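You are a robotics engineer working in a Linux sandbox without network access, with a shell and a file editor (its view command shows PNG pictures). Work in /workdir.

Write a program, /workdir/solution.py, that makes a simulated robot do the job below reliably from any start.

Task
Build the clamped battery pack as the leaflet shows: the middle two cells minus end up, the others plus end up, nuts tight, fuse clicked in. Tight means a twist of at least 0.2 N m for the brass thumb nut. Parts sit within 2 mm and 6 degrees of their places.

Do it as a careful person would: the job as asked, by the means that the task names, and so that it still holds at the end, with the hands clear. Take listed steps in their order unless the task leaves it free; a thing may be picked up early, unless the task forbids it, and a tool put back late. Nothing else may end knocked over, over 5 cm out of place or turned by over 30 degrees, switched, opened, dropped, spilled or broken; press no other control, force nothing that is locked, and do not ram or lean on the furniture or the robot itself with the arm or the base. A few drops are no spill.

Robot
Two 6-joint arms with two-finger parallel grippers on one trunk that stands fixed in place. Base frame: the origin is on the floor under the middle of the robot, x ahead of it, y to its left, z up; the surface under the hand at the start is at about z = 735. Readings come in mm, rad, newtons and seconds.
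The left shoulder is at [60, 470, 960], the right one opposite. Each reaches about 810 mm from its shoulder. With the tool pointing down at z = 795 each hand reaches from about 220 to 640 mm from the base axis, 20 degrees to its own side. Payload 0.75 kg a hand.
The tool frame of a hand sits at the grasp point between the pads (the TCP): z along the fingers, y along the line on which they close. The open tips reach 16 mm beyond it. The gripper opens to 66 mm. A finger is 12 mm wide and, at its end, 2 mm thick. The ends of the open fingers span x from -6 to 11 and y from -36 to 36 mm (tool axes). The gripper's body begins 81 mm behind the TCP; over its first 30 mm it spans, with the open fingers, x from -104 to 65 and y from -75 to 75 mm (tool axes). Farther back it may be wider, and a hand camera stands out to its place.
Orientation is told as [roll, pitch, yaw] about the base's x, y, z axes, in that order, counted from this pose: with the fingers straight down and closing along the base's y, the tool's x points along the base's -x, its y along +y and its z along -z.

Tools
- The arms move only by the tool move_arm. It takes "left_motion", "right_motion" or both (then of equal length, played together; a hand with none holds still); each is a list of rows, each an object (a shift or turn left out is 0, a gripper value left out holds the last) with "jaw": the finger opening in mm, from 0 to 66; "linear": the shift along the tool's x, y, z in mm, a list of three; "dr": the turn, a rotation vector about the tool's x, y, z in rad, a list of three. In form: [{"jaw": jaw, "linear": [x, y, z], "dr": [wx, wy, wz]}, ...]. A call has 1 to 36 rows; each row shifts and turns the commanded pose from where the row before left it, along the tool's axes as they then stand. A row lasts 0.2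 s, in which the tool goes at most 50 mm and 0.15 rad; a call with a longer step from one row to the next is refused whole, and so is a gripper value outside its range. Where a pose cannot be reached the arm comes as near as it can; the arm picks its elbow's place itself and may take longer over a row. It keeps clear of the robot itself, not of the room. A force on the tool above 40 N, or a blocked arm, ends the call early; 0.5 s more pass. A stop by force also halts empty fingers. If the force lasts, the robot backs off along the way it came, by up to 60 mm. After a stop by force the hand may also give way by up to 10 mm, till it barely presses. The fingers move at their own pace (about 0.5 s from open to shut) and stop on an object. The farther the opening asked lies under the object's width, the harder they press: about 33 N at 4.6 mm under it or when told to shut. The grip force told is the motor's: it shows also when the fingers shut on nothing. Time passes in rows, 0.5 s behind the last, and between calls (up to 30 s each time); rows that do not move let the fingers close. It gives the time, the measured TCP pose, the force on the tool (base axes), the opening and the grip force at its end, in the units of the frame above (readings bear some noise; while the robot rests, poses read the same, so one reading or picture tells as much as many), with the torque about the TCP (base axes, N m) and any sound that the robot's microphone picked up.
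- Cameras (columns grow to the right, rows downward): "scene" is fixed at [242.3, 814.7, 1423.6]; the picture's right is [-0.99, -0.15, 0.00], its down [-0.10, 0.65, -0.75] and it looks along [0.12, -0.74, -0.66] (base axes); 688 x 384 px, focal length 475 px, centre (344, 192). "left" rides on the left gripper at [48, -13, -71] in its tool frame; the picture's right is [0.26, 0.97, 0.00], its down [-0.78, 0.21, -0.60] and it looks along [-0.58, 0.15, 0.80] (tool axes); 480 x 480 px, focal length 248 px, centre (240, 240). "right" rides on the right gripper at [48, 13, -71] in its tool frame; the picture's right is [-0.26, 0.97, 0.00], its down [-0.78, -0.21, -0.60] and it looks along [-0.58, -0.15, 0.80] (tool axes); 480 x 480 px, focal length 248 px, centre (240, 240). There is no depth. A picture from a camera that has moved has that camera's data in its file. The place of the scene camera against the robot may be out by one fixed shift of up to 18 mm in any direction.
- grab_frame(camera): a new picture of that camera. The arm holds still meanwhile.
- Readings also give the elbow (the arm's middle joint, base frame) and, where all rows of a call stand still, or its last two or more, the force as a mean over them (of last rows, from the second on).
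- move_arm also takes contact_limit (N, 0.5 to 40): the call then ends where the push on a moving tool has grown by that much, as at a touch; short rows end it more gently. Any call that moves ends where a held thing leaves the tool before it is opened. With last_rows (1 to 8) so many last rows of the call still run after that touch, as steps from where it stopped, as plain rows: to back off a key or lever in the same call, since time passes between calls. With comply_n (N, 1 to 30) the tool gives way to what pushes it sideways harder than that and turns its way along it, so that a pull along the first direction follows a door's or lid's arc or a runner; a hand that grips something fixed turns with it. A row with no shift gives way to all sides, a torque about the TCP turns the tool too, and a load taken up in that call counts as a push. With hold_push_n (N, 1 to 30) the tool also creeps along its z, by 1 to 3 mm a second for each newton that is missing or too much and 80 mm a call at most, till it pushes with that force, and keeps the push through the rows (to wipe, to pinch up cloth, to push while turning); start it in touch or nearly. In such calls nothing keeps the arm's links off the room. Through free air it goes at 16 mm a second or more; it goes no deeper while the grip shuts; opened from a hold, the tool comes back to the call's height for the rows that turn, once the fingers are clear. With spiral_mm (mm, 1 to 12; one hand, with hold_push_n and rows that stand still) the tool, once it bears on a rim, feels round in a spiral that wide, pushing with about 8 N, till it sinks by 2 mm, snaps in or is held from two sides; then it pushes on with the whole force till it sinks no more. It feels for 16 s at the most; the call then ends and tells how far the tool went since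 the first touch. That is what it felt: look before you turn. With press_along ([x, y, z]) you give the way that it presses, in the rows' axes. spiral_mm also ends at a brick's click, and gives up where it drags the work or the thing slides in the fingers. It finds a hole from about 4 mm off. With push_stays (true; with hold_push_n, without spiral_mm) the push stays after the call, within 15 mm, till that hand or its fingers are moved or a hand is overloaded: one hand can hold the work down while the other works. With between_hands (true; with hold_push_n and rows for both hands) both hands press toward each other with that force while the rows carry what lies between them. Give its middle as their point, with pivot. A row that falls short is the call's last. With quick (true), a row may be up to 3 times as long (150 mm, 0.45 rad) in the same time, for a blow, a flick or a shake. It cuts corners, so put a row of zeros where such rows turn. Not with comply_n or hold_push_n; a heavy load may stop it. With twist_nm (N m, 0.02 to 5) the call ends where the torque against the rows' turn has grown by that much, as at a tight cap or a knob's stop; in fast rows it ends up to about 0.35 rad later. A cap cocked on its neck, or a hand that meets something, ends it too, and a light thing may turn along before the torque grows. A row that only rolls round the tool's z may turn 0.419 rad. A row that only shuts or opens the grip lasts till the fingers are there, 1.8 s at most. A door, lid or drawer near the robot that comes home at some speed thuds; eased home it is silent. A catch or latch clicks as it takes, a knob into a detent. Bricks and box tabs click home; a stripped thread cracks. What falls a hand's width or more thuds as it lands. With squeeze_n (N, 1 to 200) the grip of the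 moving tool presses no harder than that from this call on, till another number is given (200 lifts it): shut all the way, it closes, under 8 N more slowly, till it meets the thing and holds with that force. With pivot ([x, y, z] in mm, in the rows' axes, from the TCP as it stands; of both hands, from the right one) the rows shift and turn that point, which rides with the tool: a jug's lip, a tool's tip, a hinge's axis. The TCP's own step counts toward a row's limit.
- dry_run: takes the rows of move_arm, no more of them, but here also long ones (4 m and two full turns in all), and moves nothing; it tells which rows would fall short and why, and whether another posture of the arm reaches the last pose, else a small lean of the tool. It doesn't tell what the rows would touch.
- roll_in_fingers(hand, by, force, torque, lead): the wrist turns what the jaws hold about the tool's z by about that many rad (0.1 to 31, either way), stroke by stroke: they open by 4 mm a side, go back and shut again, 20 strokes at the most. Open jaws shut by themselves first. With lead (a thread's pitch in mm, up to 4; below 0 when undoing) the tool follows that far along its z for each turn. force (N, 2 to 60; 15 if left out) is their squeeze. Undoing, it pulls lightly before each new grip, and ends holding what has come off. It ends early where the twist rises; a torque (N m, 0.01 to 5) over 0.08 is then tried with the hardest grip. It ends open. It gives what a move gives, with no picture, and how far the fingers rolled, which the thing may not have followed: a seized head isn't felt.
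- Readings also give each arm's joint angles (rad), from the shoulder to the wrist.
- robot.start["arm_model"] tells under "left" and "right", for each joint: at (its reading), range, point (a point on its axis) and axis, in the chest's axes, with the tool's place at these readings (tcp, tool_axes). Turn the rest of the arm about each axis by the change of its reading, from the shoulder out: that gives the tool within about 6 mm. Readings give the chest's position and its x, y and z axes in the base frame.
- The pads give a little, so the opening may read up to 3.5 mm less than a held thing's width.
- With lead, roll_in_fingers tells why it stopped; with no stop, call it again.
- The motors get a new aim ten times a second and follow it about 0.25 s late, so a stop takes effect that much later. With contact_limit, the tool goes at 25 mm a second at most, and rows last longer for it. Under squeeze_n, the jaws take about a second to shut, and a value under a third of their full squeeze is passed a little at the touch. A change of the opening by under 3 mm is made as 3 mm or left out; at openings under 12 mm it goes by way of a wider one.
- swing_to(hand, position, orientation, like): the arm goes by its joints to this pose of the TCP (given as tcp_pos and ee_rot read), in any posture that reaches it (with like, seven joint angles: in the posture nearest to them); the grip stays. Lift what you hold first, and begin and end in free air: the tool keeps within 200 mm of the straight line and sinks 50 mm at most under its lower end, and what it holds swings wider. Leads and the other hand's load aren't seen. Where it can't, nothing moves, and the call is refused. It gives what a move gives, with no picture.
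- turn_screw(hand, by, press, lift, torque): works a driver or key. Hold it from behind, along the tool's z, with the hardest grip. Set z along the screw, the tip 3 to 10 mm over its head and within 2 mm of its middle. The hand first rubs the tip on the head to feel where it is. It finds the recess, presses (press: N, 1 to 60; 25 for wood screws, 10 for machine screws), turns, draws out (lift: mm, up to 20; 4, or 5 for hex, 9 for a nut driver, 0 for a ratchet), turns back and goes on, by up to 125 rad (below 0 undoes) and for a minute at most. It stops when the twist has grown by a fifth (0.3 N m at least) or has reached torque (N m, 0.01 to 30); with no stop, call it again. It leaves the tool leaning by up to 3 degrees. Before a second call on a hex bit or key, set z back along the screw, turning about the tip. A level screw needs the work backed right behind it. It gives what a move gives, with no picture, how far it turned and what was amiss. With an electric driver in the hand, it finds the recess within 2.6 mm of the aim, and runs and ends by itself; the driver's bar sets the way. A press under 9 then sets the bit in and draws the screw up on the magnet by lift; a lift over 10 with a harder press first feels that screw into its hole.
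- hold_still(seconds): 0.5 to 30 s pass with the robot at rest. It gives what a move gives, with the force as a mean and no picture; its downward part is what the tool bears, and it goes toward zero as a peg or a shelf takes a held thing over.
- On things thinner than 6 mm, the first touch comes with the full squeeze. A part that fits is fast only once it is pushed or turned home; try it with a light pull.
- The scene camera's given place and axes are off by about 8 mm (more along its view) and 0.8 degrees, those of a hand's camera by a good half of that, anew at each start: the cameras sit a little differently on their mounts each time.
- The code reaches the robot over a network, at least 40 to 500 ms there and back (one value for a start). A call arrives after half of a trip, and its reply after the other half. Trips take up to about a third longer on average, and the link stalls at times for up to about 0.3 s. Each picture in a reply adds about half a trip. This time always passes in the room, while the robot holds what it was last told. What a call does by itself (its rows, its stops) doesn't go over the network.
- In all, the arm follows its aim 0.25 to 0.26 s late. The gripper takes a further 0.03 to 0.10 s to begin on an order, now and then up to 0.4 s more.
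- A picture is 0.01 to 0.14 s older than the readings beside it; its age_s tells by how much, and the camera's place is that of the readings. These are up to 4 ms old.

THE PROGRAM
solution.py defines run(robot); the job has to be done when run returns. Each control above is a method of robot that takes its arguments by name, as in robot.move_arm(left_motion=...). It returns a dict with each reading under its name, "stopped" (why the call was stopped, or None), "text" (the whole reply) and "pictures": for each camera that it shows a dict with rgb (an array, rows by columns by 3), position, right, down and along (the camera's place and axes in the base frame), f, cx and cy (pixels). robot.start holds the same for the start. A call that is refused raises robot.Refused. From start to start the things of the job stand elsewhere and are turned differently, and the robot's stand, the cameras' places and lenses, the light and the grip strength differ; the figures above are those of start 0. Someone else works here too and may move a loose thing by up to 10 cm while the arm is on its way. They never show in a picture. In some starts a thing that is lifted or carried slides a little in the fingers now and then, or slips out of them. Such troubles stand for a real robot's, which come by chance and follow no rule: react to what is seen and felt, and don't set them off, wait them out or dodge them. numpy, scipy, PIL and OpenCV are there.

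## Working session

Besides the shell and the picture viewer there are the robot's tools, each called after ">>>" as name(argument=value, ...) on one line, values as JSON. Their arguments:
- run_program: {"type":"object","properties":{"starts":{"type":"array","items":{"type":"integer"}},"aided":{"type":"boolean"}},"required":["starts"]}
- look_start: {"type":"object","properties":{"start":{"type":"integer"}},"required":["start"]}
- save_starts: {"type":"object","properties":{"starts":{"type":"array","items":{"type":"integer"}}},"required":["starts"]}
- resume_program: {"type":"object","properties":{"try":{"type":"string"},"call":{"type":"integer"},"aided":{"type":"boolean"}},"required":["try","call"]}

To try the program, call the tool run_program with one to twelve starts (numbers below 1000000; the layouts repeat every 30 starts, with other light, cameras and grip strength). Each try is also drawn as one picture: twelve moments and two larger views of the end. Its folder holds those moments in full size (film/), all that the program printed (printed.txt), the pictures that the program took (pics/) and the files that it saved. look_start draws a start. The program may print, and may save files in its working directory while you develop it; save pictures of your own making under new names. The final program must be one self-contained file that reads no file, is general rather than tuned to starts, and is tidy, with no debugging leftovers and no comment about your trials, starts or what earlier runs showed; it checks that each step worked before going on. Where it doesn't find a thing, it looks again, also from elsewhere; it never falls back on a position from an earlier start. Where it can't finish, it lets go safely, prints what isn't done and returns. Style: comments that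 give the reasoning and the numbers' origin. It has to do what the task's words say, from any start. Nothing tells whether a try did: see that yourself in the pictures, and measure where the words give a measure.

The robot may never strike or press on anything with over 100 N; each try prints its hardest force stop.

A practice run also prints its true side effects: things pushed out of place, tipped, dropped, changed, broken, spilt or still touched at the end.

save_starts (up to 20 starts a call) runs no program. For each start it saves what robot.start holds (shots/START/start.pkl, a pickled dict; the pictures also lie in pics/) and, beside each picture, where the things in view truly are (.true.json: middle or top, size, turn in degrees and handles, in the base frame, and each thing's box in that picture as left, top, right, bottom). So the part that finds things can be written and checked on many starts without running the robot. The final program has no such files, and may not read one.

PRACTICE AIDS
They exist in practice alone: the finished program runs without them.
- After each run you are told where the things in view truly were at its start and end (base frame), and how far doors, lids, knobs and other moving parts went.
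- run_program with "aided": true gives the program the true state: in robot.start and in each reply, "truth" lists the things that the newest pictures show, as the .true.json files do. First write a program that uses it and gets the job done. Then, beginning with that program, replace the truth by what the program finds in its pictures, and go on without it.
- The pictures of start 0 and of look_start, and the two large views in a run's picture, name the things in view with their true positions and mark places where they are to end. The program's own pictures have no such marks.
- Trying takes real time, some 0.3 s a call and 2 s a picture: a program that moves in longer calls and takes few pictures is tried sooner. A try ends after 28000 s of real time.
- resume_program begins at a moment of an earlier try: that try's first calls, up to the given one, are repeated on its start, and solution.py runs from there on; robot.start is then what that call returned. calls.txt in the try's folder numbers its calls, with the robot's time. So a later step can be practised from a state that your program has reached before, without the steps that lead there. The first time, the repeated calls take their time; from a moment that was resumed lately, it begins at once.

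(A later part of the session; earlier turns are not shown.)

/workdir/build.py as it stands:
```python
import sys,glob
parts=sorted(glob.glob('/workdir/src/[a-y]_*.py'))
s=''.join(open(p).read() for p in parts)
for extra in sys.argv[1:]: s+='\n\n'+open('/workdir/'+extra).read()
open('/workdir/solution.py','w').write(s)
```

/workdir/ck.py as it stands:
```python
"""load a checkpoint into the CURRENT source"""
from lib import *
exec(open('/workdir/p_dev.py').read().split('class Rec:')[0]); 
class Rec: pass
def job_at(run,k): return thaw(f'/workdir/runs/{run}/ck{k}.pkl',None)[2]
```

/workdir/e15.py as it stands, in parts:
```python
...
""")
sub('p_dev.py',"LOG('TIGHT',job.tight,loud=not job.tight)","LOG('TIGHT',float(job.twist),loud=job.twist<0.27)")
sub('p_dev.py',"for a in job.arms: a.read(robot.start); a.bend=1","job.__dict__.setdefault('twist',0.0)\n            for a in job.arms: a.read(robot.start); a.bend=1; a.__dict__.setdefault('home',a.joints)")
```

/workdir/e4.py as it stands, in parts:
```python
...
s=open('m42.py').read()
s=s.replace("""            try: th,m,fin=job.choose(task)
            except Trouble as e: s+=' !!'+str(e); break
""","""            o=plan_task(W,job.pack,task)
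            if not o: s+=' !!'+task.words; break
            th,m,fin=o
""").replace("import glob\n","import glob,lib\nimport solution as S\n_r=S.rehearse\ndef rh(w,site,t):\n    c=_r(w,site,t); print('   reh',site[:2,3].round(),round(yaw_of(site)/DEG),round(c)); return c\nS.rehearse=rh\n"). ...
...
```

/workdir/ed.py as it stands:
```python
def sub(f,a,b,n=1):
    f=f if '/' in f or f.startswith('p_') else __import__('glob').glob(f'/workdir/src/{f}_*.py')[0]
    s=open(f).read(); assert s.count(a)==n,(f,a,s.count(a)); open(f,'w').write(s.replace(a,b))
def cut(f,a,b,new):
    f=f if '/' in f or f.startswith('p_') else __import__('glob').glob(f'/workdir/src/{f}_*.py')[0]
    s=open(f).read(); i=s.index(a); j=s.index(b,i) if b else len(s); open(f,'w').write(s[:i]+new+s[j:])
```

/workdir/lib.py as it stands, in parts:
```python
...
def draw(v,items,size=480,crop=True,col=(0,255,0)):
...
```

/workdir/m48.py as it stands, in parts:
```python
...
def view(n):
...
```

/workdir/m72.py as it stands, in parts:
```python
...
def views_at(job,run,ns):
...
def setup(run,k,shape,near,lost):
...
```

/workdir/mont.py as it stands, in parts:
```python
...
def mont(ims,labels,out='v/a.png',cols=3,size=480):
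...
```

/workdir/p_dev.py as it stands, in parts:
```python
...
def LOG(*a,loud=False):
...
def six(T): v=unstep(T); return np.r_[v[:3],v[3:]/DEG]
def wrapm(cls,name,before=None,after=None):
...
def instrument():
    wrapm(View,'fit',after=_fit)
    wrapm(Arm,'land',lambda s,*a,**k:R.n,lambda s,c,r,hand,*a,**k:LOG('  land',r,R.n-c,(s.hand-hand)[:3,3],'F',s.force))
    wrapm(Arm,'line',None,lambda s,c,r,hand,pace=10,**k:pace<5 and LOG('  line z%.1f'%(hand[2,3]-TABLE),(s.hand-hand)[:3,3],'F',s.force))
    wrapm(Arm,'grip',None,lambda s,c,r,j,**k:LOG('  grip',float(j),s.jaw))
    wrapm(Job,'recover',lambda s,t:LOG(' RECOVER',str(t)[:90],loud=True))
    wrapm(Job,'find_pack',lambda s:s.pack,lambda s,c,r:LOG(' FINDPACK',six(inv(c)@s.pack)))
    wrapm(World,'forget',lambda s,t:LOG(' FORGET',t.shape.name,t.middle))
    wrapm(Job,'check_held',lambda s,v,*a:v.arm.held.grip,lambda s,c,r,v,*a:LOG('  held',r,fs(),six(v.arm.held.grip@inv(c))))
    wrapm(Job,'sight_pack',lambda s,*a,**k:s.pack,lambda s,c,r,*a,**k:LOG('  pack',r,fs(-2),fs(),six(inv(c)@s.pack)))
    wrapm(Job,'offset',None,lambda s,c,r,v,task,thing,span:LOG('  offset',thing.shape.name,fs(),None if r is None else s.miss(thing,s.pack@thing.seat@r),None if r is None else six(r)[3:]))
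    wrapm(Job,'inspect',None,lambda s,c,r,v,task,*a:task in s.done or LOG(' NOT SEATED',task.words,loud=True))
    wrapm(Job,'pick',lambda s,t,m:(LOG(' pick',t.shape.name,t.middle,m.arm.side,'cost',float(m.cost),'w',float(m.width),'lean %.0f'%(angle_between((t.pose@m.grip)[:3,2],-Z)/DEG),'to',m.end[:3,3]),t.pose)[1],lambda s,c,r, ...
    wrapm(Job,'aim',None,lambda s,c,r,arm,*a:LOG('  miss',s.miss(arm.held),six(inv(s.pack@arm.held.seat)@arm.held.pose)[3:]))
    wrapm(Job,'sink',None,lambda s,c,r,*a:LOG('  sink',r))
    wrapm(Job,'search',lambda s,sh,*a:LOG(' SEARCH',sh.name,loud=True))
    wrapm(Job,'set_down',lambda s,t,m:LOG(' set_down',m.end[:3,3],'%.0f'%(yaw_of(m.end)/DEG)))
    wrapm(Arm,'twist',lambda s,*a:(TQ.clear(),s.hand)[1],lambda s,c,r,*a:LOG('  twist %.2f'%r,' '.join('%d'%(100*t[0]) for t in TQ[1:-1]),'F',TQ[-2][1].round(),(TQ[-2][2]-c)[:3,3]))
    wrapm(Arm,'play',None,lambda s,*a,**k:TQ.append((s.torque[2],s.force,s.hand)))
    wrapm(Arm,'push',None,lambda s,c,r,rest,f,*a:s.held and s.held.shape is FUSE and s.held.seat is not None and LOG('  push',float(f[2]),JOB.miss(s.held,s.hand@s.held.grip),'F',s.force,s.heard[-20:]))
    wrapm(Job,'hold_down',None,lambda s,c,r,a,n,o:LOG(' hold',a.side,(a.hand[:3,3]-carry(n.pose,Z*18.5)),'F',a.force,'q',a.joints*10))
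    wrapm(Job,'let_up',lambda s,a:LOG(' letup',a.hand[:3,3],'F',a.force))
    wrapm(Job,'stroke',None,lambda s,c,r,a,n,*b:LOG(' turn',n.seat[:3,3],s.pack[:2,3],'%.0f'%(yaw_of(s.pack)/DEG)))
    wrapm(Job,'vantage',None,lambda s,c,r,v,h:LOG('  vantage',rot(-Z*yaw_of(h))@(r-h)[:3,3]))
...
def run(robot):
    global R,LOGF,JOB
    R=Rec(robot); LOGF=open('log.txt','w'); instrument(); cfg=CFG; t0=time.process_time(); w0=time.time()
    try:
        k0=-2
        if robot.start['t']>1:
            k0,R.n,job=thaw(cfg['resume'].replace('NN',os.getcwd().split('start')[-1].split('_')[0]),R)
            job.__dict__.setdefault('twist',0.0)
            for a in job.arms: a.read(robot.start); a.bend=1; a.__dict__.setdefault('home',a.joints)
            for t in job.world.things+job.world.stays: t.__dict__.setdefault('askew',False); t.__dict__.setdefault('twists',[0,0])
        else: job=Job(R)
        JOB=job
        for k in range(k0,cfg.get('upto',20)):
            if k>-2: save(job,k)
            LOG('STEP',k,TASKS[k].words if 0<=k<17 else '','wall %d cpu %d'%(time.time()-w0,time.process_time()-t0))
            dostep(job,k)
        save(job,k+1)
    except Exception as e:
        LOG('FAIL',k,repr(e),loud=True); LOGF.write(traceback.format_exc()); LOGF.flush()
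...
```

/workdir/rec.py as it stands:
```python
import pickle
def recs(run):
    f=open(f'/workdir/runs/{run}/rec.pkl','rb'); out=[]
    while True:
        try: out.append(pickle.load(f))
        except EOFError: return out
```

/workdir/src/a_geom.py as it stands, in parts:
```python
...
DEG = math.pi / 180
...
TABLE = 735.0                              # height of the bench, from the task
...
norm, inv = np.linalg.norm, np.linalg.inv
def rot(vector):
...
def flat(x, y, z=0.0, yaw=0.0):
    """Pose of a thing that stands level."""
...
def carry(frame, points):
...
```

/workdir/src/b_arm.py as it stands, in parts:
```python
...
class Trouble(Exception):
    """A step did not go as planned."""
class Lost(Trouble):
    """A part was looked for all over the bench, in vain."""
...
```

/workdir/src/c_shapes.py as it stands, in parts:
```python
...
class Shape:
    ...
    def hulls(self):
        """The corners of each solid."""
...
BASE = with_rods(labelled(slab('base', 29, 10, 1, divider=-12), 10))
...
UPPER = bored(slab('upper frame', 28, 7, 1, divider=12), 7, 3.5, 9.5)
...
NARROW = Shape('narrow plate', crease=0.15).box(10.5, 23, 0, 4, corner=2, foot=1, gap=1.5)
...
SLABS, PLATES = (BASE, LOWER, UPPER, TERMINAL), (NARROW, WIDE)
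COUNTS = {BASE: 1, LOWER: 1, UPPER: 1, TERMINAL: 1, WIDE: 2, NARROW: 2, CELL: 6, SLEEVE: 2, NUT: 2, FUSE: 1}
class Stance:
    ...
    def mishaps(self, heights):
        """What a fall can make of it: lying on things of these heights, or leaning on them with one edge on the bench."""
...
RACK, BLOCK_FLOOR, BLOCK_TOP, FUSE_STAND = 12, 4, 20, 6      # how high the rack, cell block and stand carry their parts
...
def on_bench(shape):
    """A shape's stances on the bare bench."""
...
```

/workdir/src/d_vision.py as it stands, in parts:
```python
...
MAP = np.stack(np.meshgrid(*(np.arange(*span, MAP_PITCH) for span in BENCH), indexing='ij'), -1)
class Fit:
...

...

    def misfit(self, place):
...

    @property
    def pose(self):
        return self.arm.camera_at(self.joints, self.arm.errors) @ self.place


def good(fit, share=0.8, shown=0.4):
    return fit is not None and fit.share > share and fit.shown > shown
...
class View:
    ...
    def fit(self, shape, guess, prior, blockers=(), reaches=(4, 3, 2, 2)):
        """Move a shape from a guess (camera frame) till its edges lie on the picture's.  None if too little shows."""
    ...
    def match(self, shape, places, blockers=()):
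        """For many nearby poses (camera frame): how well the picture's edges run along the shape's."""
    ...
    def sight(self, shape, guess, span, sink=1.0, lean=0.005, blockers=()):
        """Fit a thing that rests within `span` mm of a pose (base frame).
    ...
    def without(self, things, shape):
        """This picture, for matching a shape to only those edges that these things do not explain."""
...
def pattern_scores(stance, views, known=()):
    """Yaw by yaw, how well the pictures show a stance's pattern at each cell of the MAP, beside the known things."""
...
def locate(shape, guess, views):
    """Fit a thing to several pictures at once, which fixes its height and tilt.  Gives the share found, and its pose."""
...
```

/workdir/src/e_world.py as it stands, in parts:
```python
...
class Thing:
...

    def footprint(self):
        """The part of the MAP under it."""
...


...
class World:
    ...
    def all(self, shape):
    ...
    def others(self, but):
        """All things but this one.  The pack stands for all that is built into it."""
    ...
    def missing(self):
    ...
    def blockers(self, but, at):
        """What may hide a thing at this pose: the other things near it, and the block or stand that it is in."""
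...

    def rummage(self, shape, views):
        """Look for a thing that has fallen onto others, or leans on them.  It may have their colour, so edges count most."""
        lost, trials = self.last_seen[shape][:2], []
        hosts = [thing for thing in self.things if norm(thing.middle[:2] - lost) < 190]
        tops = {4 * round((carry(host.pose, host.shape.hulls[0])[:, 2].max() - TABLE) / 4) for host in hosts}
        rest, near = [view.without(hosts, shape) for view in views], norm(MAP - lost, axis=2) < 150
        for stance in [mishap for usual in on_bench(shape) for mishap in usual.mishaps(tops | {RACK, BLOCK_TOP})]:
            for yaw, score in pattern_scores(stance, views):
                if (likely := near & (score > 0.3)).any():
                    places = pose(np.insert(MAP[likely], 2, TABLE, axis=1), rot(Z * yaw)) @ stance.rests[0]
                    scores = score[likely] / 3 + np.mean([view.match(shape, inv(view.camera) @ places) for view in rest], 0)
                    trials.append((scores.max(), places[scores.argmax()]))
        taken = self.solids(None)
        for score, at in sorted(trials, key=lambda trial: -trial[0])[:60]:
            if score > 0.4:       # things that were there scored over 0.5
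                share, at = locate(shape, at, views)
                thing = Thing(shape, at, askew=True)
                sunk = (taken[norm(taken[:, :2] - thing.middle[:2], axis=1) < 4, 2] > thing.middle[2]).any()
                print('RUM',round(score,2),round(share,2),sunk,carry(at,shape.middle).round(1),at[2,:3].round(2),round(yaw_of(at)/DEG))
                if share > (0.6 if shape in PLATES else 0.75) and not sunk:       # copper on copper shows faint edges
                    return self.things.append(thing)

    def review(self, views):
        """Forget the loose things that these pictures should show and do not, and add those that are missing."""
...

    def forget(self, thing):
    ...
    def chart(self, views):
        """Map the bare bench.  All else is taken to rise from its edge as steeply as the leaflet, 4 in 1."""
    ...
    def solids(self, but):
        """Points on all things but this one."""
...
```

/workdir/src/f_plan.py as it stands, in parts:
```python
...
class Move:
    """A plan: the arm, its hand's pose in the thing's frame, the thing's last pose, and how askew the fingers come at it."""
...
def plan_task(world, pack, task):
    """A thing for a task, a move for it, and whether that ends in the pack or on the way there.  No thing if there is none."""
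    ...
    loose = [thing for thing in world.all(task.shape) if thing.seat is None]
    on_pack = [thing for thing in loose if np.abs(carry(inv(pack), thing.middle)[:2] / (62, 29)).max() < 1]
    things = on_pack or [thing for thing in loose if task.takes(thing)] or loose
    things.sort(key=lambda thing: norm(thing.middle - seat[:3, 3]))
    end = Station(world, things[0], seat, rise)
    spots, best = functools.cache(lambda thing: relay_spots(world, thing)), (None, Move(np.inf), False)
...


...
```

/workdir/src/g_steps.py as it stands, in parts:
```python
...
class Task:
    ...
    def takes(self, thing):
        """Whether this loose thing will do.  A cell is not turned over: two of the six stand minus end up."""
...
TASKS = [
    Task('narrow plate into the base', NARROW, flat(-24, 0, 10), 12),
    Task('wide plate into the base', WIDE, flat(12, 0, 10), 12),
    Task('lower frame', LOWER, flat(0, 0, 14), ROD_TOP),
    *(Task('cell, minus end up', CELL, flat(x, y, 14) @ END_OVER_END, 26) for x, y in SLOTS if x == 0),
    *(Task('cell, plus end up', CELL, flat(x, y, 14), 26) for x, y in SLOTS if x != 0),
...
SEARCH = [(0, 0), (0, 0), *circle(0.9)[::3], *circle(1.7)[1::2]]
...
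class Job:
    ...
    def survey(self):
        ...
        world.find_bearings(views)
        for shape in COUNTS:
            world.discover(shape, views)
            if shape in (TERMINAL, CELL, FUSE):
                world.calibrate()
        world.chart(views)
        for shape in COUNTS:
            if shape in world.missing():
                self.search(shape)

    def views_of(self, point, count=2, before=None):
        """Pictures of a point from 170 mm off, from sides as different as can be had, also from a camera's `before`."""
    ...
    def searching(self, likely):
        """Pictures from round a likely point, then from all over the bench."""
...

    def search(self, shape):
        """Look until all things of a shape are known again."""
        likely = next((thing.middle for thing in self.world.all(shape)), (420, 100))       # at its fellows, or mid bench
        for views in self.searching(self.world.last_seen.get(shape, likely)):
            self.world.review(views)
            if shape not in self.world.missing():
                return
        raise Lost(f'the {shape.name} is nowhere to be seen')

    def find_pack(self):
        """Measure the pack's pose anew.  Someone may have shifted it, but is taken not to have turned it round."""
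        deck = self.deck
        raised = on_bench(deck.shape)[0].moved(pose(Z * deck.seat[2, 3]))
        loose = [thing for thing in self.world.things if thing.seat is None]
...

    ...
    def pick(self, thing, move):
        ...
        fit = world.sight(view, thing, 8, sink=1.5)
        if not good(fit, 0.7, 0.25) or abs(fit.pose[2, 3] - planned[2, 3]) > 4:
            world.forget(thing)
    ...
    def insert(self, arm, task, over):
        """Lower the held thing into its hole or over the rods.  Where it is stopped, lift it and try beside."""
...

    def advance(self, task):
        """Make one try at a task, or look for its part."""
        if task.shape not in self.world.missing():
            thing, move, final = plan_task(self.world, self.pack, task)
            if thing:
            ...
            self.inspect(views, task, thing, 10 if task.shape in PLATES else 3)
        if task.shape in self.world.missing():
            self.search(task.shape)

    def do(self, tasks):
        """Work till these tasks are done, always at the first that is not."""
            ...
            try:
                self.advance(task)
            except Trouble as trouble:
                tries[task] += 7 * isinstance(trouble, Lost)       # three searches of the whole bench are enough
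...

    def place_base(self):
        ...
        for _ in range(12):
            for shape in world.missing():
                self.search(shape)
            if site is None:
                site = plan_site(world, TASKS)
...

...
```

```bash
cd /workdir; export OMP_NUM_THREADS=1 OPENBLAS_NUM_THREADS=1
cat > e21.py <<'E'
from ed import *
cut('e','    def rummage(','    def review(self, views):','''    def rummage(self, shape, views):
        """Look for a thing that has fallen onto others, or leans on them.  It may have their colour, so edges count most."""
        lost, trials = self.last_seen[shape][:2], []
        hosts = [thing for thing in self.things if norm(thing.middle[:2] - lost) < 190]
        tops = {4 * round((carry(host.pose, host.shape.hulls[0])[:, 2].max() - TABLE) / 4) for host in hosts}
        rest, near = [view.without(hosts, shape) for view in views], norm(MAP - lost, axis=2) < 150
        for stance in [mishap for usual in on_bench(shape) for mishap in usual.mishaps(tops | {RACK, BLOCK_TOP})]:
            for yaw, score in pattern_scores(stance, views):
                likely = near & (score > 0.3)
                for way in stance.rests if likely.any() else ():
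                    places = pose(np.insert(MAP[likely], 2, TABLE, axis=1), rot(Z * yaw)) @ way
                    edges = np.mean([view.match(shape, inv(view.camera) @ places) for view in rest], 0)
                    trials.append(max(zip(edges + score[likely] / 3, places), key=lambda trial: trial[0]))
        taken = self.solids(None)
        for score, at in sorted(trials, key=lambda trial: -trial[0])[:60]:
            share, at = locate(shape, at, views) if score > 0.4 else (0, at)
            middle = carry(at, shape.middle)
            sunk = (taken[norm(taken[:, :2] - middle[:2], axis=1) < 4, 2] > middle[2]).any()
            if share > (0.6 if shape in PLATES else 0.75) and not sunk:       # copper on copper shows faint edges
                return self.things.append(Thing(shape, at))

''')
sub('f','''    on_pack = [thing for thing in loose if np.abs(carry(inv(pack), thing.middle)[:2] / (62, 29)).max() < 1]
    things = on_pack or [thing for thing in loose if task.takes(thing)] or loose
    things.sort(key=lambda thing: norm(thing.middle - seat[:3, 3]))
''','''    # What has fallen onto the pack or onto another plate is in the way, so it comes first.
    fallen = [thing for thing in loose if np.abs(carry(inv(pack), thing.middle)[:2] / (62, 29)).max() < 1
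              or thing.shape in PLATES and thing.middle[2] > TABLE + RACK + 4]
    things = sorted(fallen or list(filter(task.takes, loose)) or loose, key=lambda thing: norm(thing.middle - seat[:3, 3]))
    if not things:
        return None, Move(np.inf), False
''')
sub('g','''        world.chart(views)
        for shape in COUNTS:
            if shape in world.missing():
                self.search(shape)
''','''        world.chart(views)
''')
cut('g','    def search(self, shape):','    def find_pack','''    def search(self, shape):
        """Look until all things of a shape are known.  Tells whether they are."""
        world = self.world
        likely = next((thing.middle for thing in world.all(shape)), (420, 100))       # at its fellows, or mid bench
        for views in self.searching(world.last_seen.get(shape, likely)) if shape in world.missing() else ():
            world.review(views)
            if shape not in world.missing():
                break
        if shape in world.missing() and shape in world.last_seen:
            world.rummage(shape, self.views_of(np.append(world.last_seen[shape][:2], TABLE), 4))
        return shape not in world.missing()

''')
sub('g','''    def advance(self, task):
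        """Make one try at a task, or look for its part."""
        if task.shape not in self.world.missing():
''','''    def advance(self, task, make_do):
        """Make one try at a task, or look for a missing part of its shape, unless it is to make do with the others."""
        if task.shape not in self.world.missing() or make_do and any(map(task.takes, self.world.things)):
''')
sub('g','''        if task.shape in self.world.missing():
            self.search(task.shape)

    def do(''','''        if not self.search(task.shape):
            raise Lost(f'a {task.shape.name} is nowhere to be seen'.replace('a u', 'an u'))

    def do('''.replace("""f'a {task.shape.name} is nowhere to be seen'.replace('a u', 'an u')""","""f'the {task.shape.name} is nowhere to be seen'"""))
sub('g','''                self.advance(task)
''','''                self.advance(task, tries[task] > 8)       # a missing part may yet show when others have been taken
''')
sub('g','''            for shape in world.missing():
                self.search(shape)
            if site is None:''','''            for shape in COUNTS:
                if not self.search(shape) and shape is BASE:
                    raise Trouble('the base is nowhere to be seen')
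            if site is None:''')
sub('p_dev.py',"wrapm(Job,'search',lambda s,sh,*a:LOG(' SEARCH',sh.name,loud=True))","wrapm(Job,'search',lambda s,sh,*a:sh in s.world.missing() and LOG(' SEARCH',sh.name,loud=True))\n    wrapm(World,'rummage',None,lambda s,c,r,sh,v:LOG(' RUMMAGE',sh.name,sh not in s.missing() and s.things[-1].middle,s.things[-1].pose[2,:3]*10,loud=True))")
E
python3 e21.py; python3 m75.py; grep -n "CFG" p_dev.py | head -3; cat dev.json; sed -n 90,100p runs/041_start129/calls.txt | cut -c1-150
```

```text
041_start129 narrow plate   phantom narrow plate   phantom wide plate   phantom terminal plate   phantom cell   phantom sleeve   phantom nut   phantom fuse t 22.4273624420166
038_start33 upper frame   phantom narrow plate   phantom wide plate   phantom terminal plate   phantom cell   phantom sleeve   phantom nut   phantom fuse t 30.231828212738037
39:R=None; LOGF=None; CFG={}
88:    R=Rec(robot); LOGF=open('log.txt','w'); instrument(); cfg=CFG; t0=time.process_time(); w0=time.time()
{"resume":"/workdir/runs/034_startNN/ck17.pkl"}
90 174.4 s move_arm
91 175.2 s swing_to
92 180.6 s move_arm
93 180.7 s grab_frame
94 181.6 s swing_to
95 189.4 s move_arm
96 189.5 s grab_frame
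97 190.7 s swing_to
98 198.5 s move_arm
99 199.7 s move_arm
100 199.8 s grab_frame
```

```bash
cd /workdir
echo 'CFG={"resume":"/workdir/runs/041_start129/ck0.pkl","upto":2}' > p_cfg.py; python3 build.py p_dev.py p_cfg.py
```

```text
(no output)
```

>>> resume_program(try="041_start129", call=96, aided=true)

```text
start 129: the program ran to its end; ended at 1205 s after 383 calls; force stops 0; side effects: none; picture: runs/042_start129/film.png
truly, at the start (base frame, mm): pack base middle [464.0, -21.0, 786.0], turned -93.0 degrees; narrow copper plate middle [301.0, 294.0, 749.0], turned -87.0 degrees; wide copper plate middle [303.0, 244.0, 749.0], turned -87.0 degrees; wide copper plate middle [307.0, 176.0, 749.0], turned -87.0 degrees; narrow copper plate middle [310.0, 122.0, 749.0], turned -87.0 degrees; lower cell frame middle [419.0, 174.0, 741.0], turned -94.0 degrees; pack cell middle [297.0, -112.0, 771.0], turned -98.0 degrees; pack cell middle [333.0, -160.0, 771.0], turned -98.0 degrees; pack cell middle [285.0, -196.0, 771.0], turned -98.0 degrees; pack cell middle [339.0, -119.0, 771.0], turned -98.0 degrees; pack cell middle [291.0, -154.0, 771.0], turned -98.0 degrees; pack cell middle [327.0, -202.0, 771.0], turned -98.0 degrees; spacer sleeve middle [507.0, -220.0, 758.0], turned -56.0 degrees; spacer sleeve middle [362.0, -9.0, 758.0], turned 159.0 degrees; upper cell frame middle [503.0, 234.0, 740.0], turned -97.0 degrees; terminal plate middle [581.0, 69.0, 744.0], turned -15.0 degrees
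truly, at the end (base frame, mm): pack base middle [289.0, 10.0, 786.0], turned -89.0 degrees; narrow copper plate middle [288.0, 34.0, 747.0], turned -90.0 degrees; wide copper plate middle [289.0, -2.0, 747.0], turned 90.0 degrees; wide copper plate middle [307.0, 176.0, 749.0], turned -87.0 degrees; narrow copper plate middle [310.0, 122.0, 749.0], turned -87.0 degrees; lower cell frame middle [419.0, 174.0, 741.0], turned -94.0 degrees; pack cell middle [297.0, -112.0, 771.0], turned -98.0 degrees; pack cell middle [333.0, -160.0, 771.0], turned -98.0 degrees; pack cell middle [285.0, -196.0, 771.0], turned -98.0 degrees; pack cell middle [339.0, -119.0, 771.0], turned -98.0 degrees; pack cell middle [291.0, -154.0, 771.0], turned -98.0 degrees; pack cell middle [327.0, -202.0, 771.0], turned -98.0 degrees; spacer sleeve middle [507.0, -220.0, 758.0], turned -56.0 degrees; spacer sleeve middle [362.0, -9.0, 758.0], turned 159.0 degrees; upper cell frame middle [503.0, 234.0, 740.0], turned -97.0 degrees; terminal plate middle [581.0, 69.0, 744.0], turned -15.0 degrees
82  SEARCH narrow plate
159  RUMMAGE narrow plate [316.3,249.8,755.5] [0.,0.3,10.]
162  SEARCH narrow plate
238  RUMMAGE narrow plate [316.3,250.4,757.1] [0.1,0.7,10.]
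241  SEARCH narrow plate
317  RUMMAGE narrow plate [316.4,250.3,756.8] [0.1,0.8,10.]
320  SEARCH narrow plate
396  RUMMAGE narrow plate [316.4,250.4,757.2] [0.1,0.8,10.]
wall 767 calls 462 cpu 69 181
```

```bash
cd /workdir; cut -c1-170 runs/042_start129/log.txt | head -60
```

```text
  79      0 STEP 0 narrow plate into the base wall 0 cpu 0
  79      0  pick narrow plate [304.7,290.3,749.] left cost 1.30 w 46.00 lean 0 to [289.8,31.1,752.]
  82    198  FORGET narrow plate [304.7,290.3,749.]
  82    198   picked False narr:0.62/0.36 [0.,0.,0.]
  82    198  SEARCH narrow plate
 159    413  RUMMAGE narrow plate [316.3,249.8,755.5] [0.,0.3,10.]
 159    413  pick narrow plate [316.3,249.8,755.5] left cost 1.29 w 46.00 lean 2 to [289.8,31.1,752.]
 162    422  FORGET narrow plate [316.3,249.8,755.5]
 162    422   picked False narr:None [0.,0.,0.]
 162    422  SEARCH narrow plate
 238    635  RUMMAGE narrow plate [316.3,250.4,757.1] [0.1,0.7,10.]
 238    635  pick narrow plate [316.3,250.4,757.1] left cost 1.31 w 46.00 lean 4 to [289.8,31.1,752.]
 241    644  FORGET narrow plate [316.3,250.4,757.1]
 241    644   picked False narr:None [0.,0.,0.]
 241    644  SEARCH narrow plate
 317    858  RUMMAGE narrow plate [316.4,250.3,756.8] [0.1,0.8,10.]
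 317    858  pick narrow plate [316.4,250.3,756.8] left cost 1.32 w 46.00 lean 5 to [289.8,31.1,752.]
 320    866  FORGET narrow plate [316.4,250.3,756.8]
 320    866   picked False narr:0.19/0.35 [0.,0.,0.]
 320    866  SEARCH narrow plate
 396   1080  RUMMAGE narrow plate [316.4,250.4,757.2] [0.1,0.8,10.]
 396   1080  pick narrow plate [316.4,250.4,757.2] left cost 1.32 w 46.00 lean 5 to [289.8,31.1,752.]
 400   1090   land True 1 [0.7,-0.4,-0.2] F [2.5,-0.8,4.2]
 401   1092   grip 0.00 44.60
 402   1092   held False narr:0.54/1.00 [0.,-0.,0.,-0.,0.,0.]
 403   1094   picked True narr:0.54/1.00 [-0.8,0.5,-1.8]
 404   1094   held False narr:0.78/1.00 [0.,-0.,0.,-0.,0.,0.]
 404   1094   vantage [90.,-0.2,0.]
 407   1098   held True narr:0.90/1.00 [1.,0.3,1.,-0.5,8.,0.7]
 407   1098   pack True narr:0.90/1.00 base:0.87/0.70 [-1.6,-0.2,1.7,-0.,0.1,0.2]
 410   1103   held True narr:0.90/0.74 [-0.,-0.,0.1,-0.3,0.1,0.3]
 410   1103   pack True base:0.73/0.74 base:0.94/0.75 [2.1,0.1,-2.1,0.1,-0.,-0.2]
 410   1103   miss [-1.2,0.8,34.4] [-0.8,-7.9,-0.6]
 414   1109   land True 4 [-0.2,0.2,0.1] F [0.2,2.3,2.6]
 416   1110   held True narr:0.92/0.75 [-0.,0.,-0.1,-0.3,-0.1,0.3]
 416   1110   pack True narr:0.92/0.75 base:0.94/0.71 [-0.,-0.1,-0.3,-0.1,-0.,-0.]
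 416   1110   miss [-0.,-0.4,7.5] [-1.,-8.,-1.3]
 417   1112   grip 66.00 65.70
 428   1140   pack True base:0.94/0.71 base:0.95/0.89 [0.1,0.2,0.3,0.1,-0.,0.1]
 428   1140   pack True narr:0.93/0.51 base:0.87/0.96 [0.3,0.1,0.3,0.1,0.2,-0.1]
 428   1140   pack True narr:0.97/1.00 base:0.77/0.93 [-0.2,0.1,-0.4,-0.1,0.1,0.]
 428   1140   offset narrow plate narr:1.00/1.00 [-0.2,-0.2,0.3] [-0.2,0.3,-0.4]
 428   1140 STEP 1 wide plate into the base wall 708 cpu 66
 428   1140  pick wide plate [306.8,240.4,749.] left cost 2.98 w 46.00 lean 0 to [289.9,-5.7,751.5]
 432   1150   land True 1 [-0.5,-0.8,-0.7] F [-5.,3.6,4.5]
 433   1152   grip 0.00 45.10
 434   1152   held True wide:0.93/1.00 [-0.5,0.1,-0.1,-0.2,0.2,-0.3]
 435   1154   picked True wide:0.93/1.00 [2.8,-0.1,1.7]
 436   1154   held True wide:0.70/1.00 [-0.1,0.1,0.1,0.,0.1,0.1]
 436   1154   vantage [-59.9,90.1,0.]
 440   1165   held True wide:0.85/1.00 [-0.2,-0.2,0.2,-0.1,0.4,-0.1]
 440   1165   pack True base:0.88/0.76 base:0.53/0.75 [0.1,-0.5,-0.2,0.1,-0.,-0.]
 443   1170   held True wide:0.89/0.85 [0.,0.,0.4,0.2,0.3,-0.2]
 443   1170   pack True wide:0.89/0.85 base:0.88/0.69 [-0.4,-0.2,0.2,0.1,0.,-0.]
 443   1170   miss [-0.2,0.4,30.1] [-0.2,-0.8,0.3]
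 449   1180   land True 6 [-0.1,0.,0.6] F [-1.4,0.4,1.8]
 451   1180   held True wide:0.63/0.81 [0.2,-0.2,-0.2,-0.2,-0.1,0.]
 451   1180   pack True wide:0.63/0.81 base:0.93/0.67 [0.1,-0.2,-0.1,-0.,-0.,-0.]
 451   1180   miss [0.4,-0.1,7.3] [-0.2,-0.9,0.7]
 452   1182   grip 66.00 66.00
```

```bash
cd /workdir; export OMP_NUM_THREADS=1 OPENBLAS_NUM_THREADS=1
cat > m76.py <<'E'
from m72 import *
run='042_start129'; job=setup('041_start129',0,NARROW,(304,290),(312,217,810)); w=job.world
V=views_at(job,run,[162,241,320,399]); ims=[]
for z in (751,755):
  for v in V:
    th=Thing(NARROW,flat(316.4,251,z,91*DEG)); out=[]
    for bl in (w.blockers(th,th.pose),[]):
        f=v.sight(NARROW,th.pose,8,1.5,.005,bl); out.append(f and (round(f.share,2),round(f.shown,2),f.pose[:3,3].round(1).tolist()))
    print(z,out)
    ims.append(draw(v,[(NARROW,inv(v.camera)@(th.pose if z==751 else f.pose))]))
mont(ims,list(range(8)),'v/a.png',4,380)
E
python3 m76.py
```

```text
751 [(np.float64(0.64), np.float64(1.0), [315.8, 250.9, 752.4]), (np.float64(0.62), np.float64(1.0), [316.0, 250.2, 751.8])]
751 [(np.float64(0.72), np.float64(1.0), [316.1, 250.7, 752.2]), (np.float64(0.66), np.float64(1.0), [316.2, 249.9, 751.5])]
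751 [(np.float64(0.77), np.float64(1.0), [315.9, 250.8, 751.9]), (np.float64(0.62), np.float64(1.0), [316.0, 249.9, 751.1])]
751 [(np.float64(0.75), np.float64(1.0), [315.7, 250.6, 752.0]), (np.float64(0.64), np.float64(1.0), [315.7, 249.9, 751.3])]
755 [(np.float64(0.59), np.float64(1.0), [315.8, 250.6, 753.1]), (np.float64(0.59), np.float64(1.0), [315.8, 250.6, 753.1])]
755 [(np.float64(0.64), np.float64(1.0), [316.0, 250.4, 753.1]), (np.float64(0.64), np.float64(1.0), [316.0, 250.4, 753.1])]
755 [(np.float64(0.65), np.float64(1.0), [315.9, 250.3, 752.4]), (np.float64(0.65), np.float64(1.0), [315.9, 250.3, 752.4])]
755 [(np.float64(0.63), np.float64(1.0), [315.7, 250.3, 752.9]), (np.float64(0.63), np.float64(1.0), [315.7, 250.3, 752.9])]
```

View /workdir/v/a.png

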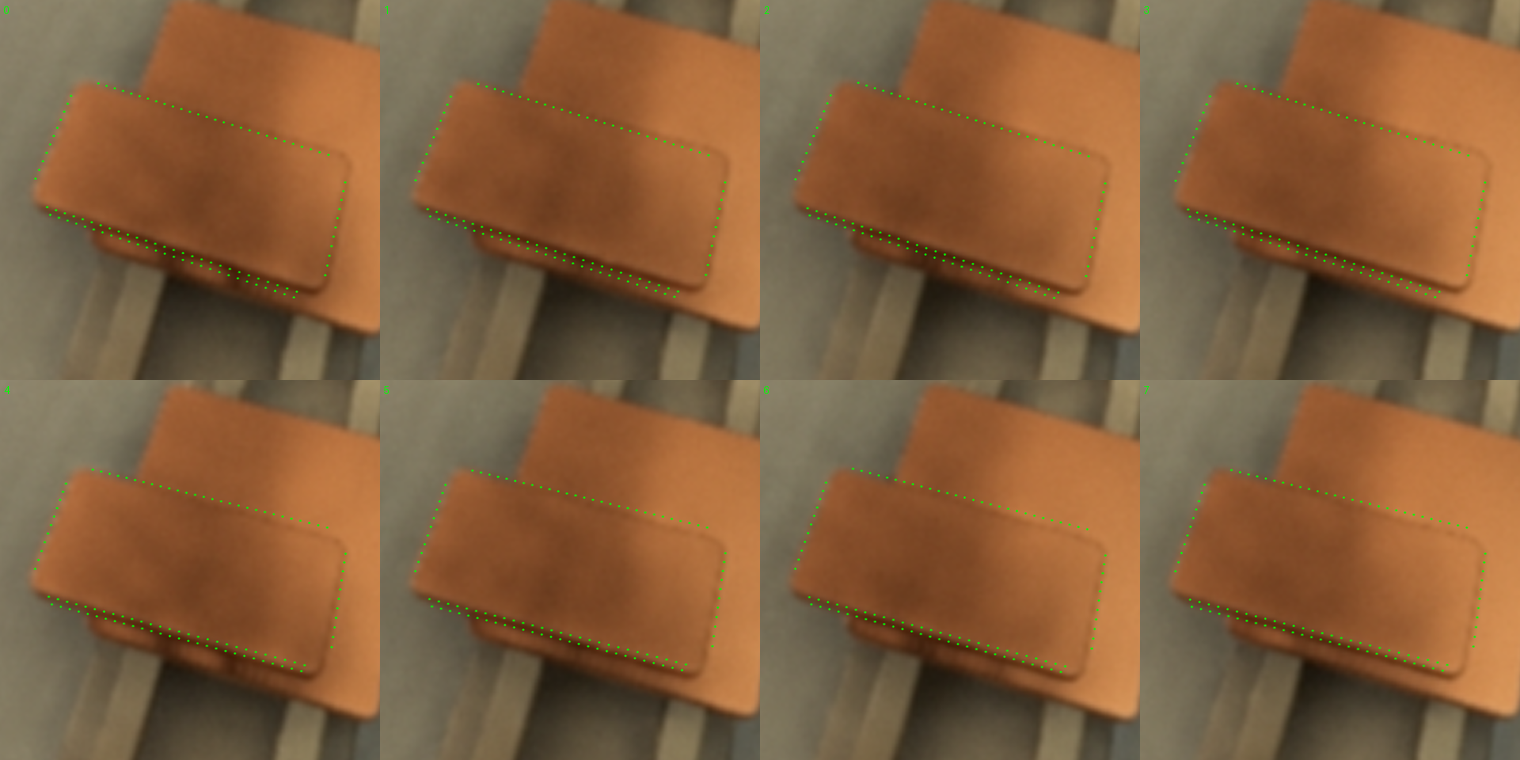

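```bash
cd /workdir; export OMP_NUM_THREADS=1 OPENBLAS_NUM_THREADS=1
cat > e22.py <<'E'
from ed import *
cut('e','''            middle = carry(at, shape.middle)
            sunk''','    def review(self, views):','''            thing = Thing(shape, at)
            under = taken[norm(taken[:, :2] - thing.middle[:2], axis=1) < 4, 2].max(initial=TABLE)
            if share > (0.6 if thing.stacked else 0.75) and under < thing.middle[2]:
                gap = TABLE + thing.underside - under       # it cannot float just over what is under its middle
                return self.things.append(Thing(shape, pose(-Z * gap * (0 < gap < 5)) @ at))

''')
sub('e','''    def footprint(self):''','''    @property
    def stacked(self):
        """Whether it is a plate that lies higher than the rack, and so on copper or orange, where its edges are faint."""
        return self.shape in PLATES and self.middle[2] > TABLE + RACK + 4

    def footprint(self):''')
sub('f','''    fallen = [thing for thing in loose if np.abs(carry(inv(pack), thing.middle)[:2] / (62, 29)).max() < 1
              or thing.shape in PLATES and thing.middle[2] > TABLE + RACK + 4]
''','''    fallen = [thing for thing in loose if thing.stacked or np.abs(carry(inv(pack), thing.middle)[:2] / (62, 29)).max() < 1]
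''')
sub('g','''        if not good(fit, 0.7, 0.25) or abs(fit.pose[2, 3] - planned[2, 3]) > 4:''','''        if not good(fit, 0.57 if thing.stacked else 0.7, 0.25) or abs(fit.pose[2, 3] - planned[2, 3]) > 4:''')
E
python3 e22.py
cat > m75.py <<'E'
from m72 import *
def go(run,k,shape,near,lost,ns,vrun=None):
    job=setup(run,k,shape,near,lost); w=job.world; V=views_at(job,vrun or run,ns); t0=time.time(); print(run,shape.name,end=' '); w.rummage(shape,V)
    if shape not in w.missing():
        th=w.things[-1]; print(th.middle.round(1),th.pose[2,:3].round(2)); t,m,f=plan_task(w,job.pack,TASKS[k]); print(t is th,m.cost,f,m.arm and (m.arm.side,six(m.grip).round(),(th.pose@m.grip)[:3,2].round(2)))
    print('t',time.time()-t0)
go('041_start129',0,NARROW,(304,290),(312,217,810),[148,152,156,159],'042_start129')
go('038_start33',11,UPPER,(547,205),(301,-29,810),[524,528,532,535])
E
python3 m75.py; sed -n 505,516p runs/038_start33/calls.txt; sed -n 342,358p runs/038_start33/log.txt | cut -c1-140
```

```text
041_start129 narrow plate [316.3 250.6 755.7] [-0.01  0.11  0.99]
True 1.3553036833861825 True ('left', array([  0.,   0.,  -3., 180.,  -0.,   0.]), array([-0.11, -0.02, -0.99]))
t 4.014385938644409
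038_start33 upper frame [338.9 -20.  789.6] [0.84 0.   0.54]
True 4.478917247641606 True ('right', array([  -2.,    0.,    3.,   -0., -154.,   -0.]), array([-0.51,  0.04, -0.86]))
t 6.205716609954834
505 811.6 s move_arm
506 811.8 s grab_frame
507 813.4 s move_arm
508 813.5 s grab_frame
509 814.9 s swing_to
510 821.6 s move_arm
511 822.5 s swing_to
512 825.1 s move_arm
513 825.2 s grab_frame
514 826.0 s swing_to
515 833.8 s move_arm
516 833.9 s grab_frame
 499    794 STEP 11 upper frame wall 1017 cpu 93
 499    794  pick upper frame [547.5,205.7,739.5] left cost 1.06 w 56.00 lean 0 to [299.7,-29.,805.6]
 504    810   land True 1 [1.2,0.1,0.2] F [-7.8,5.5,3.2]
 505    812   grip 0.00 55.10
 506    812   held True uppe:0.97/0.93 [0.5,0.1,0.2,-0.2,0.3,0.]
 507    813   picked True uppe:0.97/0.93 [2.,-1.4,-0.6]
 508    813   held True uppe:0.96/0.93 [-0.,0.,-0.,-0.1,-0.,-0.]
 508    813   vantage [-29.9,120.,0.]
 510    822 !! move_arm stopped in row 29 (left hand): the held thing left the tool; the commanded pose is now the measured one 
 510    822  RECOVER the left arm stopped in row 29 (left hand): the held thing left the tool; the commanded po
 510    822  FORGET upper frame [314.2,-9.4,866.5]
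 516    834  FINDPACK [-1.1,-0.1,1.5,-0.,-0.1,0.2]
 528    874   pack False lowe:0.60/0.52 lowe:0.93/0.15 [0.,0.,0.,-0.,-0.,0.]
 528    874   pack True lowe:0.71/0.24 rods:0.57/0.66 [0.9,-1.5,-0.2,0.,0.,-0.5]
 528    874   pack False uppe:0.24/0.75 lowe:1.00/0.15 [-0.,0.,0.,0.,0.,0.]
 528    874   offset upper frame uppe:0.29/0.77 None None
 528    874  FORGET upper frame [301.2,-29.2,811.4]
```

```bash
cd /workdir; export OMP_NUM_THREADS=1 OPENBLAS_NUM_THREADS=1
cat > e23.py <<'E'
from ed import *
cut('e','''        taken = self.solids(None)
        for score, at in sorted''','    def review(self, views):','''        taken = self.solids(None)
        for score, at in sorted(trials, key=lambda trial: -trial[0])[:60]:
            thing = Thing(shape, at)
            under = taken[norm(taken[:, :2] - thing.middle[:2], axis=1) < 4, 2].max(initial=TABLE)
            if score > 0.4 and under < thing.middle[2]:
                gap = TABLE + thing.underside - under       # it cannot float just over what is under its middle
                share, thing.pose = locate(shape, pose(-Z * gap * (gap < 9)) @ at, views)
                if share > (0.6 if thing.stacked else 0.75) and under < thing.middle[2]:
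                    return self.things.append(thing)

''')
E
python3 e23.py; python3 m75.py; grep grab runs/042_start129/calls.txt | sed -n 20,28p | tr '\n' ' '
```

```text
041_start129 narrow plate [316.3 249.8 755.5] [0.   0.03 1.  ]
True 1.2916757741189704 True ('left', array([  0.,   0.,  -3., 180.,  -0.,   0.]), array([-0.03, -0.  , -1.  ]))
t 3.968634843826294
038_start33 upper frame [338.9 -20.  789.7] [0.84 0.   0.54]
True 4.480313332185792 True ('right', array([  -2.,    0.,    3.,   -0., -154.,   -0.]), array([-0.51,  0.04, -0.86]))
t 6.375024080276489
62 96.3 s grab_frame 65 133.2 s grab_frame 69 138.7 s grab_frame 73 145.9 s grab_frame 79 152.8 s grab_frame 83 165.0 s grab_frame 86 169.0 s grab_frame 88 170.6 s grab_frame 93 180.7 s grab_frame 
```

```bash
cd /workdir; python3 - <<'E'
from ed import *
sub('p_dev.py',"        else: job=Job(R)\n","            exec(cfg.get('patch',''))\n        else: job=Job(R)\n")
E
cat > p_cfg.py <<'E'
CFG={"resume":"/workdir/runs/038_start33/ck11.pkl","upto":12,"patch":"t=job.world.all(UPPER)[0]; t.pose=flat(314,-9,860); job.world.forget(t)"}
E
python3 build.py p_dev.py p_cfg.py; python3 - <<'E'
from ck import *
j=job_at('038_start33',11); print(j.__dict__.keys(), j.arms[0].__dict__.keys(), j.world.__dict__.keys(), j.world.things[0].__dict__.keys())
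E
```

```text
dict_keys(['robot', 'arms', 'world', 'built', 'pack', 'done', 'tight']) dict_keys(['robot', 'side', 'sign', 'errors', 'mount', 'wood', 'held', 'clasp', 'command', 'bend', 'heard', 'joints', 'jaw', 'force', 'torque', 'text']) dict_keys(['arms', 'things', 'stays', 'bare', 'relief', 'last_seen']) dict_keys(['shape', 'pose', 'fits', 'grip', 'seat', 'askew', 'handled', 'twists'])
```

>>> resume_program(try="038_start33", call=510, aided=true)

```text
start 33: the program ran to its end; ended at 1202 s after 139 calls; force stops 0; side effects: none; picture: runs/043_start33/film.png
truly, at the start (base frame, mm): pack base middle [420.0, 165.0, 786.0], turned 103.0 degrees; narrow copper plate middle [320.0, 312.0, 749.0], turned -89.0 degrees; wide copper plate middle [320.0, 262.0, 749.0], turned -89.0 degrees; wide copper plate middle [321.0, 194.0, 749.0], turned -89.0 degrees; narrow copper plate middle [322.0, 140.0, 749.0], turned -89.0 degrees; lower cell frame middle [424.0, -2.0, 741.0], turned -157.0 degrees; pack cell middle [358.0, -170.0, 771.0], turned -71.0 degrees; pack cell middle [412.0, -197.0, 771.0], turned -71.0 degrees; pack cell middle [385.0, -250.0, 771.0], turned -71.0 degrees; pack cell middle [398.0, -157.0, 771.0], turned -71.0 degrees; pack cell middle [372.0, -210.0, 771.0], turned -71.0 degrees; pack cell middle [425.0, -236.0, 771.0], turned -71.0 degrees; spacer sleeve middle [556.0, -228.0, 758.0], turned -34.0 degrees; spacer sleeve middle [398.0, -102.0, 758.0], turned -152.0 degrees; upper cell frame middle [554.0, 204.0, 740.0], turned -108.0 degrees; terminal plate middle [582.0, -4.0, 744.0], turned -48.0 degrees
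truly, at the end (base frame, mm): pack base middle [306.0, -32.0, 786.0], turned 90.0 degrees; narrow copper plate middle [320.0, 312.0, 749.0], turned -89.0 degrees; wide copper plate middle [320.0, 262.0, 749.0], turned -89.0 degrees; lower cell frame middle [306.0, -31.0, 755.0], turned 90.0 degrees; pack cell middle [318.0, -55.0, 781.0], turned -73.0 degrees; pack cell middle [318.0, -7.0, 781.0], turned -69.0 degrees; pack cell middle [294.0, -31.0, 781.0], turned 177.0 degrees; pack cell middle [318.0, -31.0, 781.0], turned -77.0 degrees; pack cell middle [294.0, -55.0, 781.0], turned -140.0 degrees; pack cell middle [294.0, -7.0, 781.0], turned -75.0 degrees; spacer sleeve middle [305.0, 18.0, 784.0], turned -12.0 degrees; spacer sleeve middle [306.0, -81.0, 784.0], turned -105.0 degrees; upper cell frame middle [306.0, -31.0, 811.0], turned 90.0 degrees; terminal plate middle [582.0, -4.0, 744.0], turned -48.0 degrees; brass thumb nut middle [488.0, -104.0, 742.0], turned -66.0 degrees; brass thumb nut middle [552.0, -182.0, 742.0], turned -117.0 degrees
502  RECOVER the right arm was stopped on its way
Trouble: the right arm was stopped on its way.
524  NOT SEATED upper frame
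524  SEARCH upper frame
606  RUMMAGE upper frame [339.,-20.,789.1] [-8.4,-0.,5.4]
wall 239 calls 638 cpu 19 198
```

```bash
cd /workdir; cut -c1-230 runs/043_start33/log.txt | head -8; grep -A14 RUMMAGE runs/043_start33/log.txt | cut -c1-140
```

```text
 499      0  FORGET upper frame [314.,-9.,864.5]
 499      0 STEP 11 upper frame wall 0 cpu 0
 500    823 !! move_arm None t: 823.1 left_tcp_pos: [241.4, -114.5, 858.7] left_ee_rot: [-0.03, -0.066, -0.883] left_ft_force: [0.0, 3.3, 2.5] left_wrist_torque: [-0.05, 0.05, -0.03] left_g
 502    829 !! move_arm None t: 829.3 left_tcp_pos: [241.2, -115.4, 859.1] left_ee_rot: [-0.031, -0.068, -0.883] left_ft_force: [-0.3, 1.4, 1.2] left_wrist_torque: [0.07, 0.11, 0.0] left_gr
 502    829  RECOVER the right arm was stopped on its way
 504    830 !! move_arm None t: 830.2 left_tcp_pos: [241.2, -115.5, 859.1] left_ee_rot: [-0.031, -0.07, -0.883] left_ft_force: [0.7, 1.2, 1.2] left_wrist_torque: [0.08, 0.08, -0.01] left_gr
 512    850  FINDPACK [-1.,0.,1.5,-0.,-0.1,0.1]
 524    890   pack True lowe:0.86/0.53 rods:0.78/0.69 [0.1,-0.1,-0.3,-0.,0.,0.]
 606   1134  RUMMAGE upper frame [339.,-20.,789.1] [-8.4,-0.,5.4]
 606   1134  pick upper frame [339.,-20.,789.1] right cost 3.70 w 56.00 lean 31 to [299.7,-30.1,807.]
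 611   1158   picked False uppe:0.95/1.00 [2.5,3.7,0.]
 611   1158  pick upper frame [341.5,-16.2,789.1] right cost 4.58 w 56.00 lean 31 to [299.7,-30.1,807.]
 617   1174   land True 2 [0.5,-0.1,0.] F [14.7,15.6,-3.6]
 618   1175   grip 0.00 55.10
 619   1175   held True uppe:0.92/0.98 [-2.7,0.,1.7,-0.6,-0.3,-0.4]
 620   1177   picked True uppe:0.92/0.98 [-3.1,0.3,0.9]
 621   1177   held True uppe:0.91/0.98 [-0.,-0.,0.,-0.2,-0.,-0.1]
 621   1177   vantage [-28.4,-120.4,0.]
 624   1186   held True uppe:0.97/0.98 [0.,0.,-0.,-0.1,-0.,-0.1]
 624   1186   pack True lowe:0.93/0.26 rods:0.89/0.25 [1.3,1.,0.7,0.,0.,0.2]
 627   1190   held True uppe:0.93/0.98 [-0.,-0.,0.,0.1,0.1,0.1]
 627   1190   pack False lowe:None lowe:None [-0.,0.,0.,0.,-0.,-0.]
 627   1190   miss [1.2,-0.6,64.1] [-0.3,-0.2,-0.1]
```

```bash
cd /workdir
python3 build.py p_dev.py
```

```text
(no output)
```

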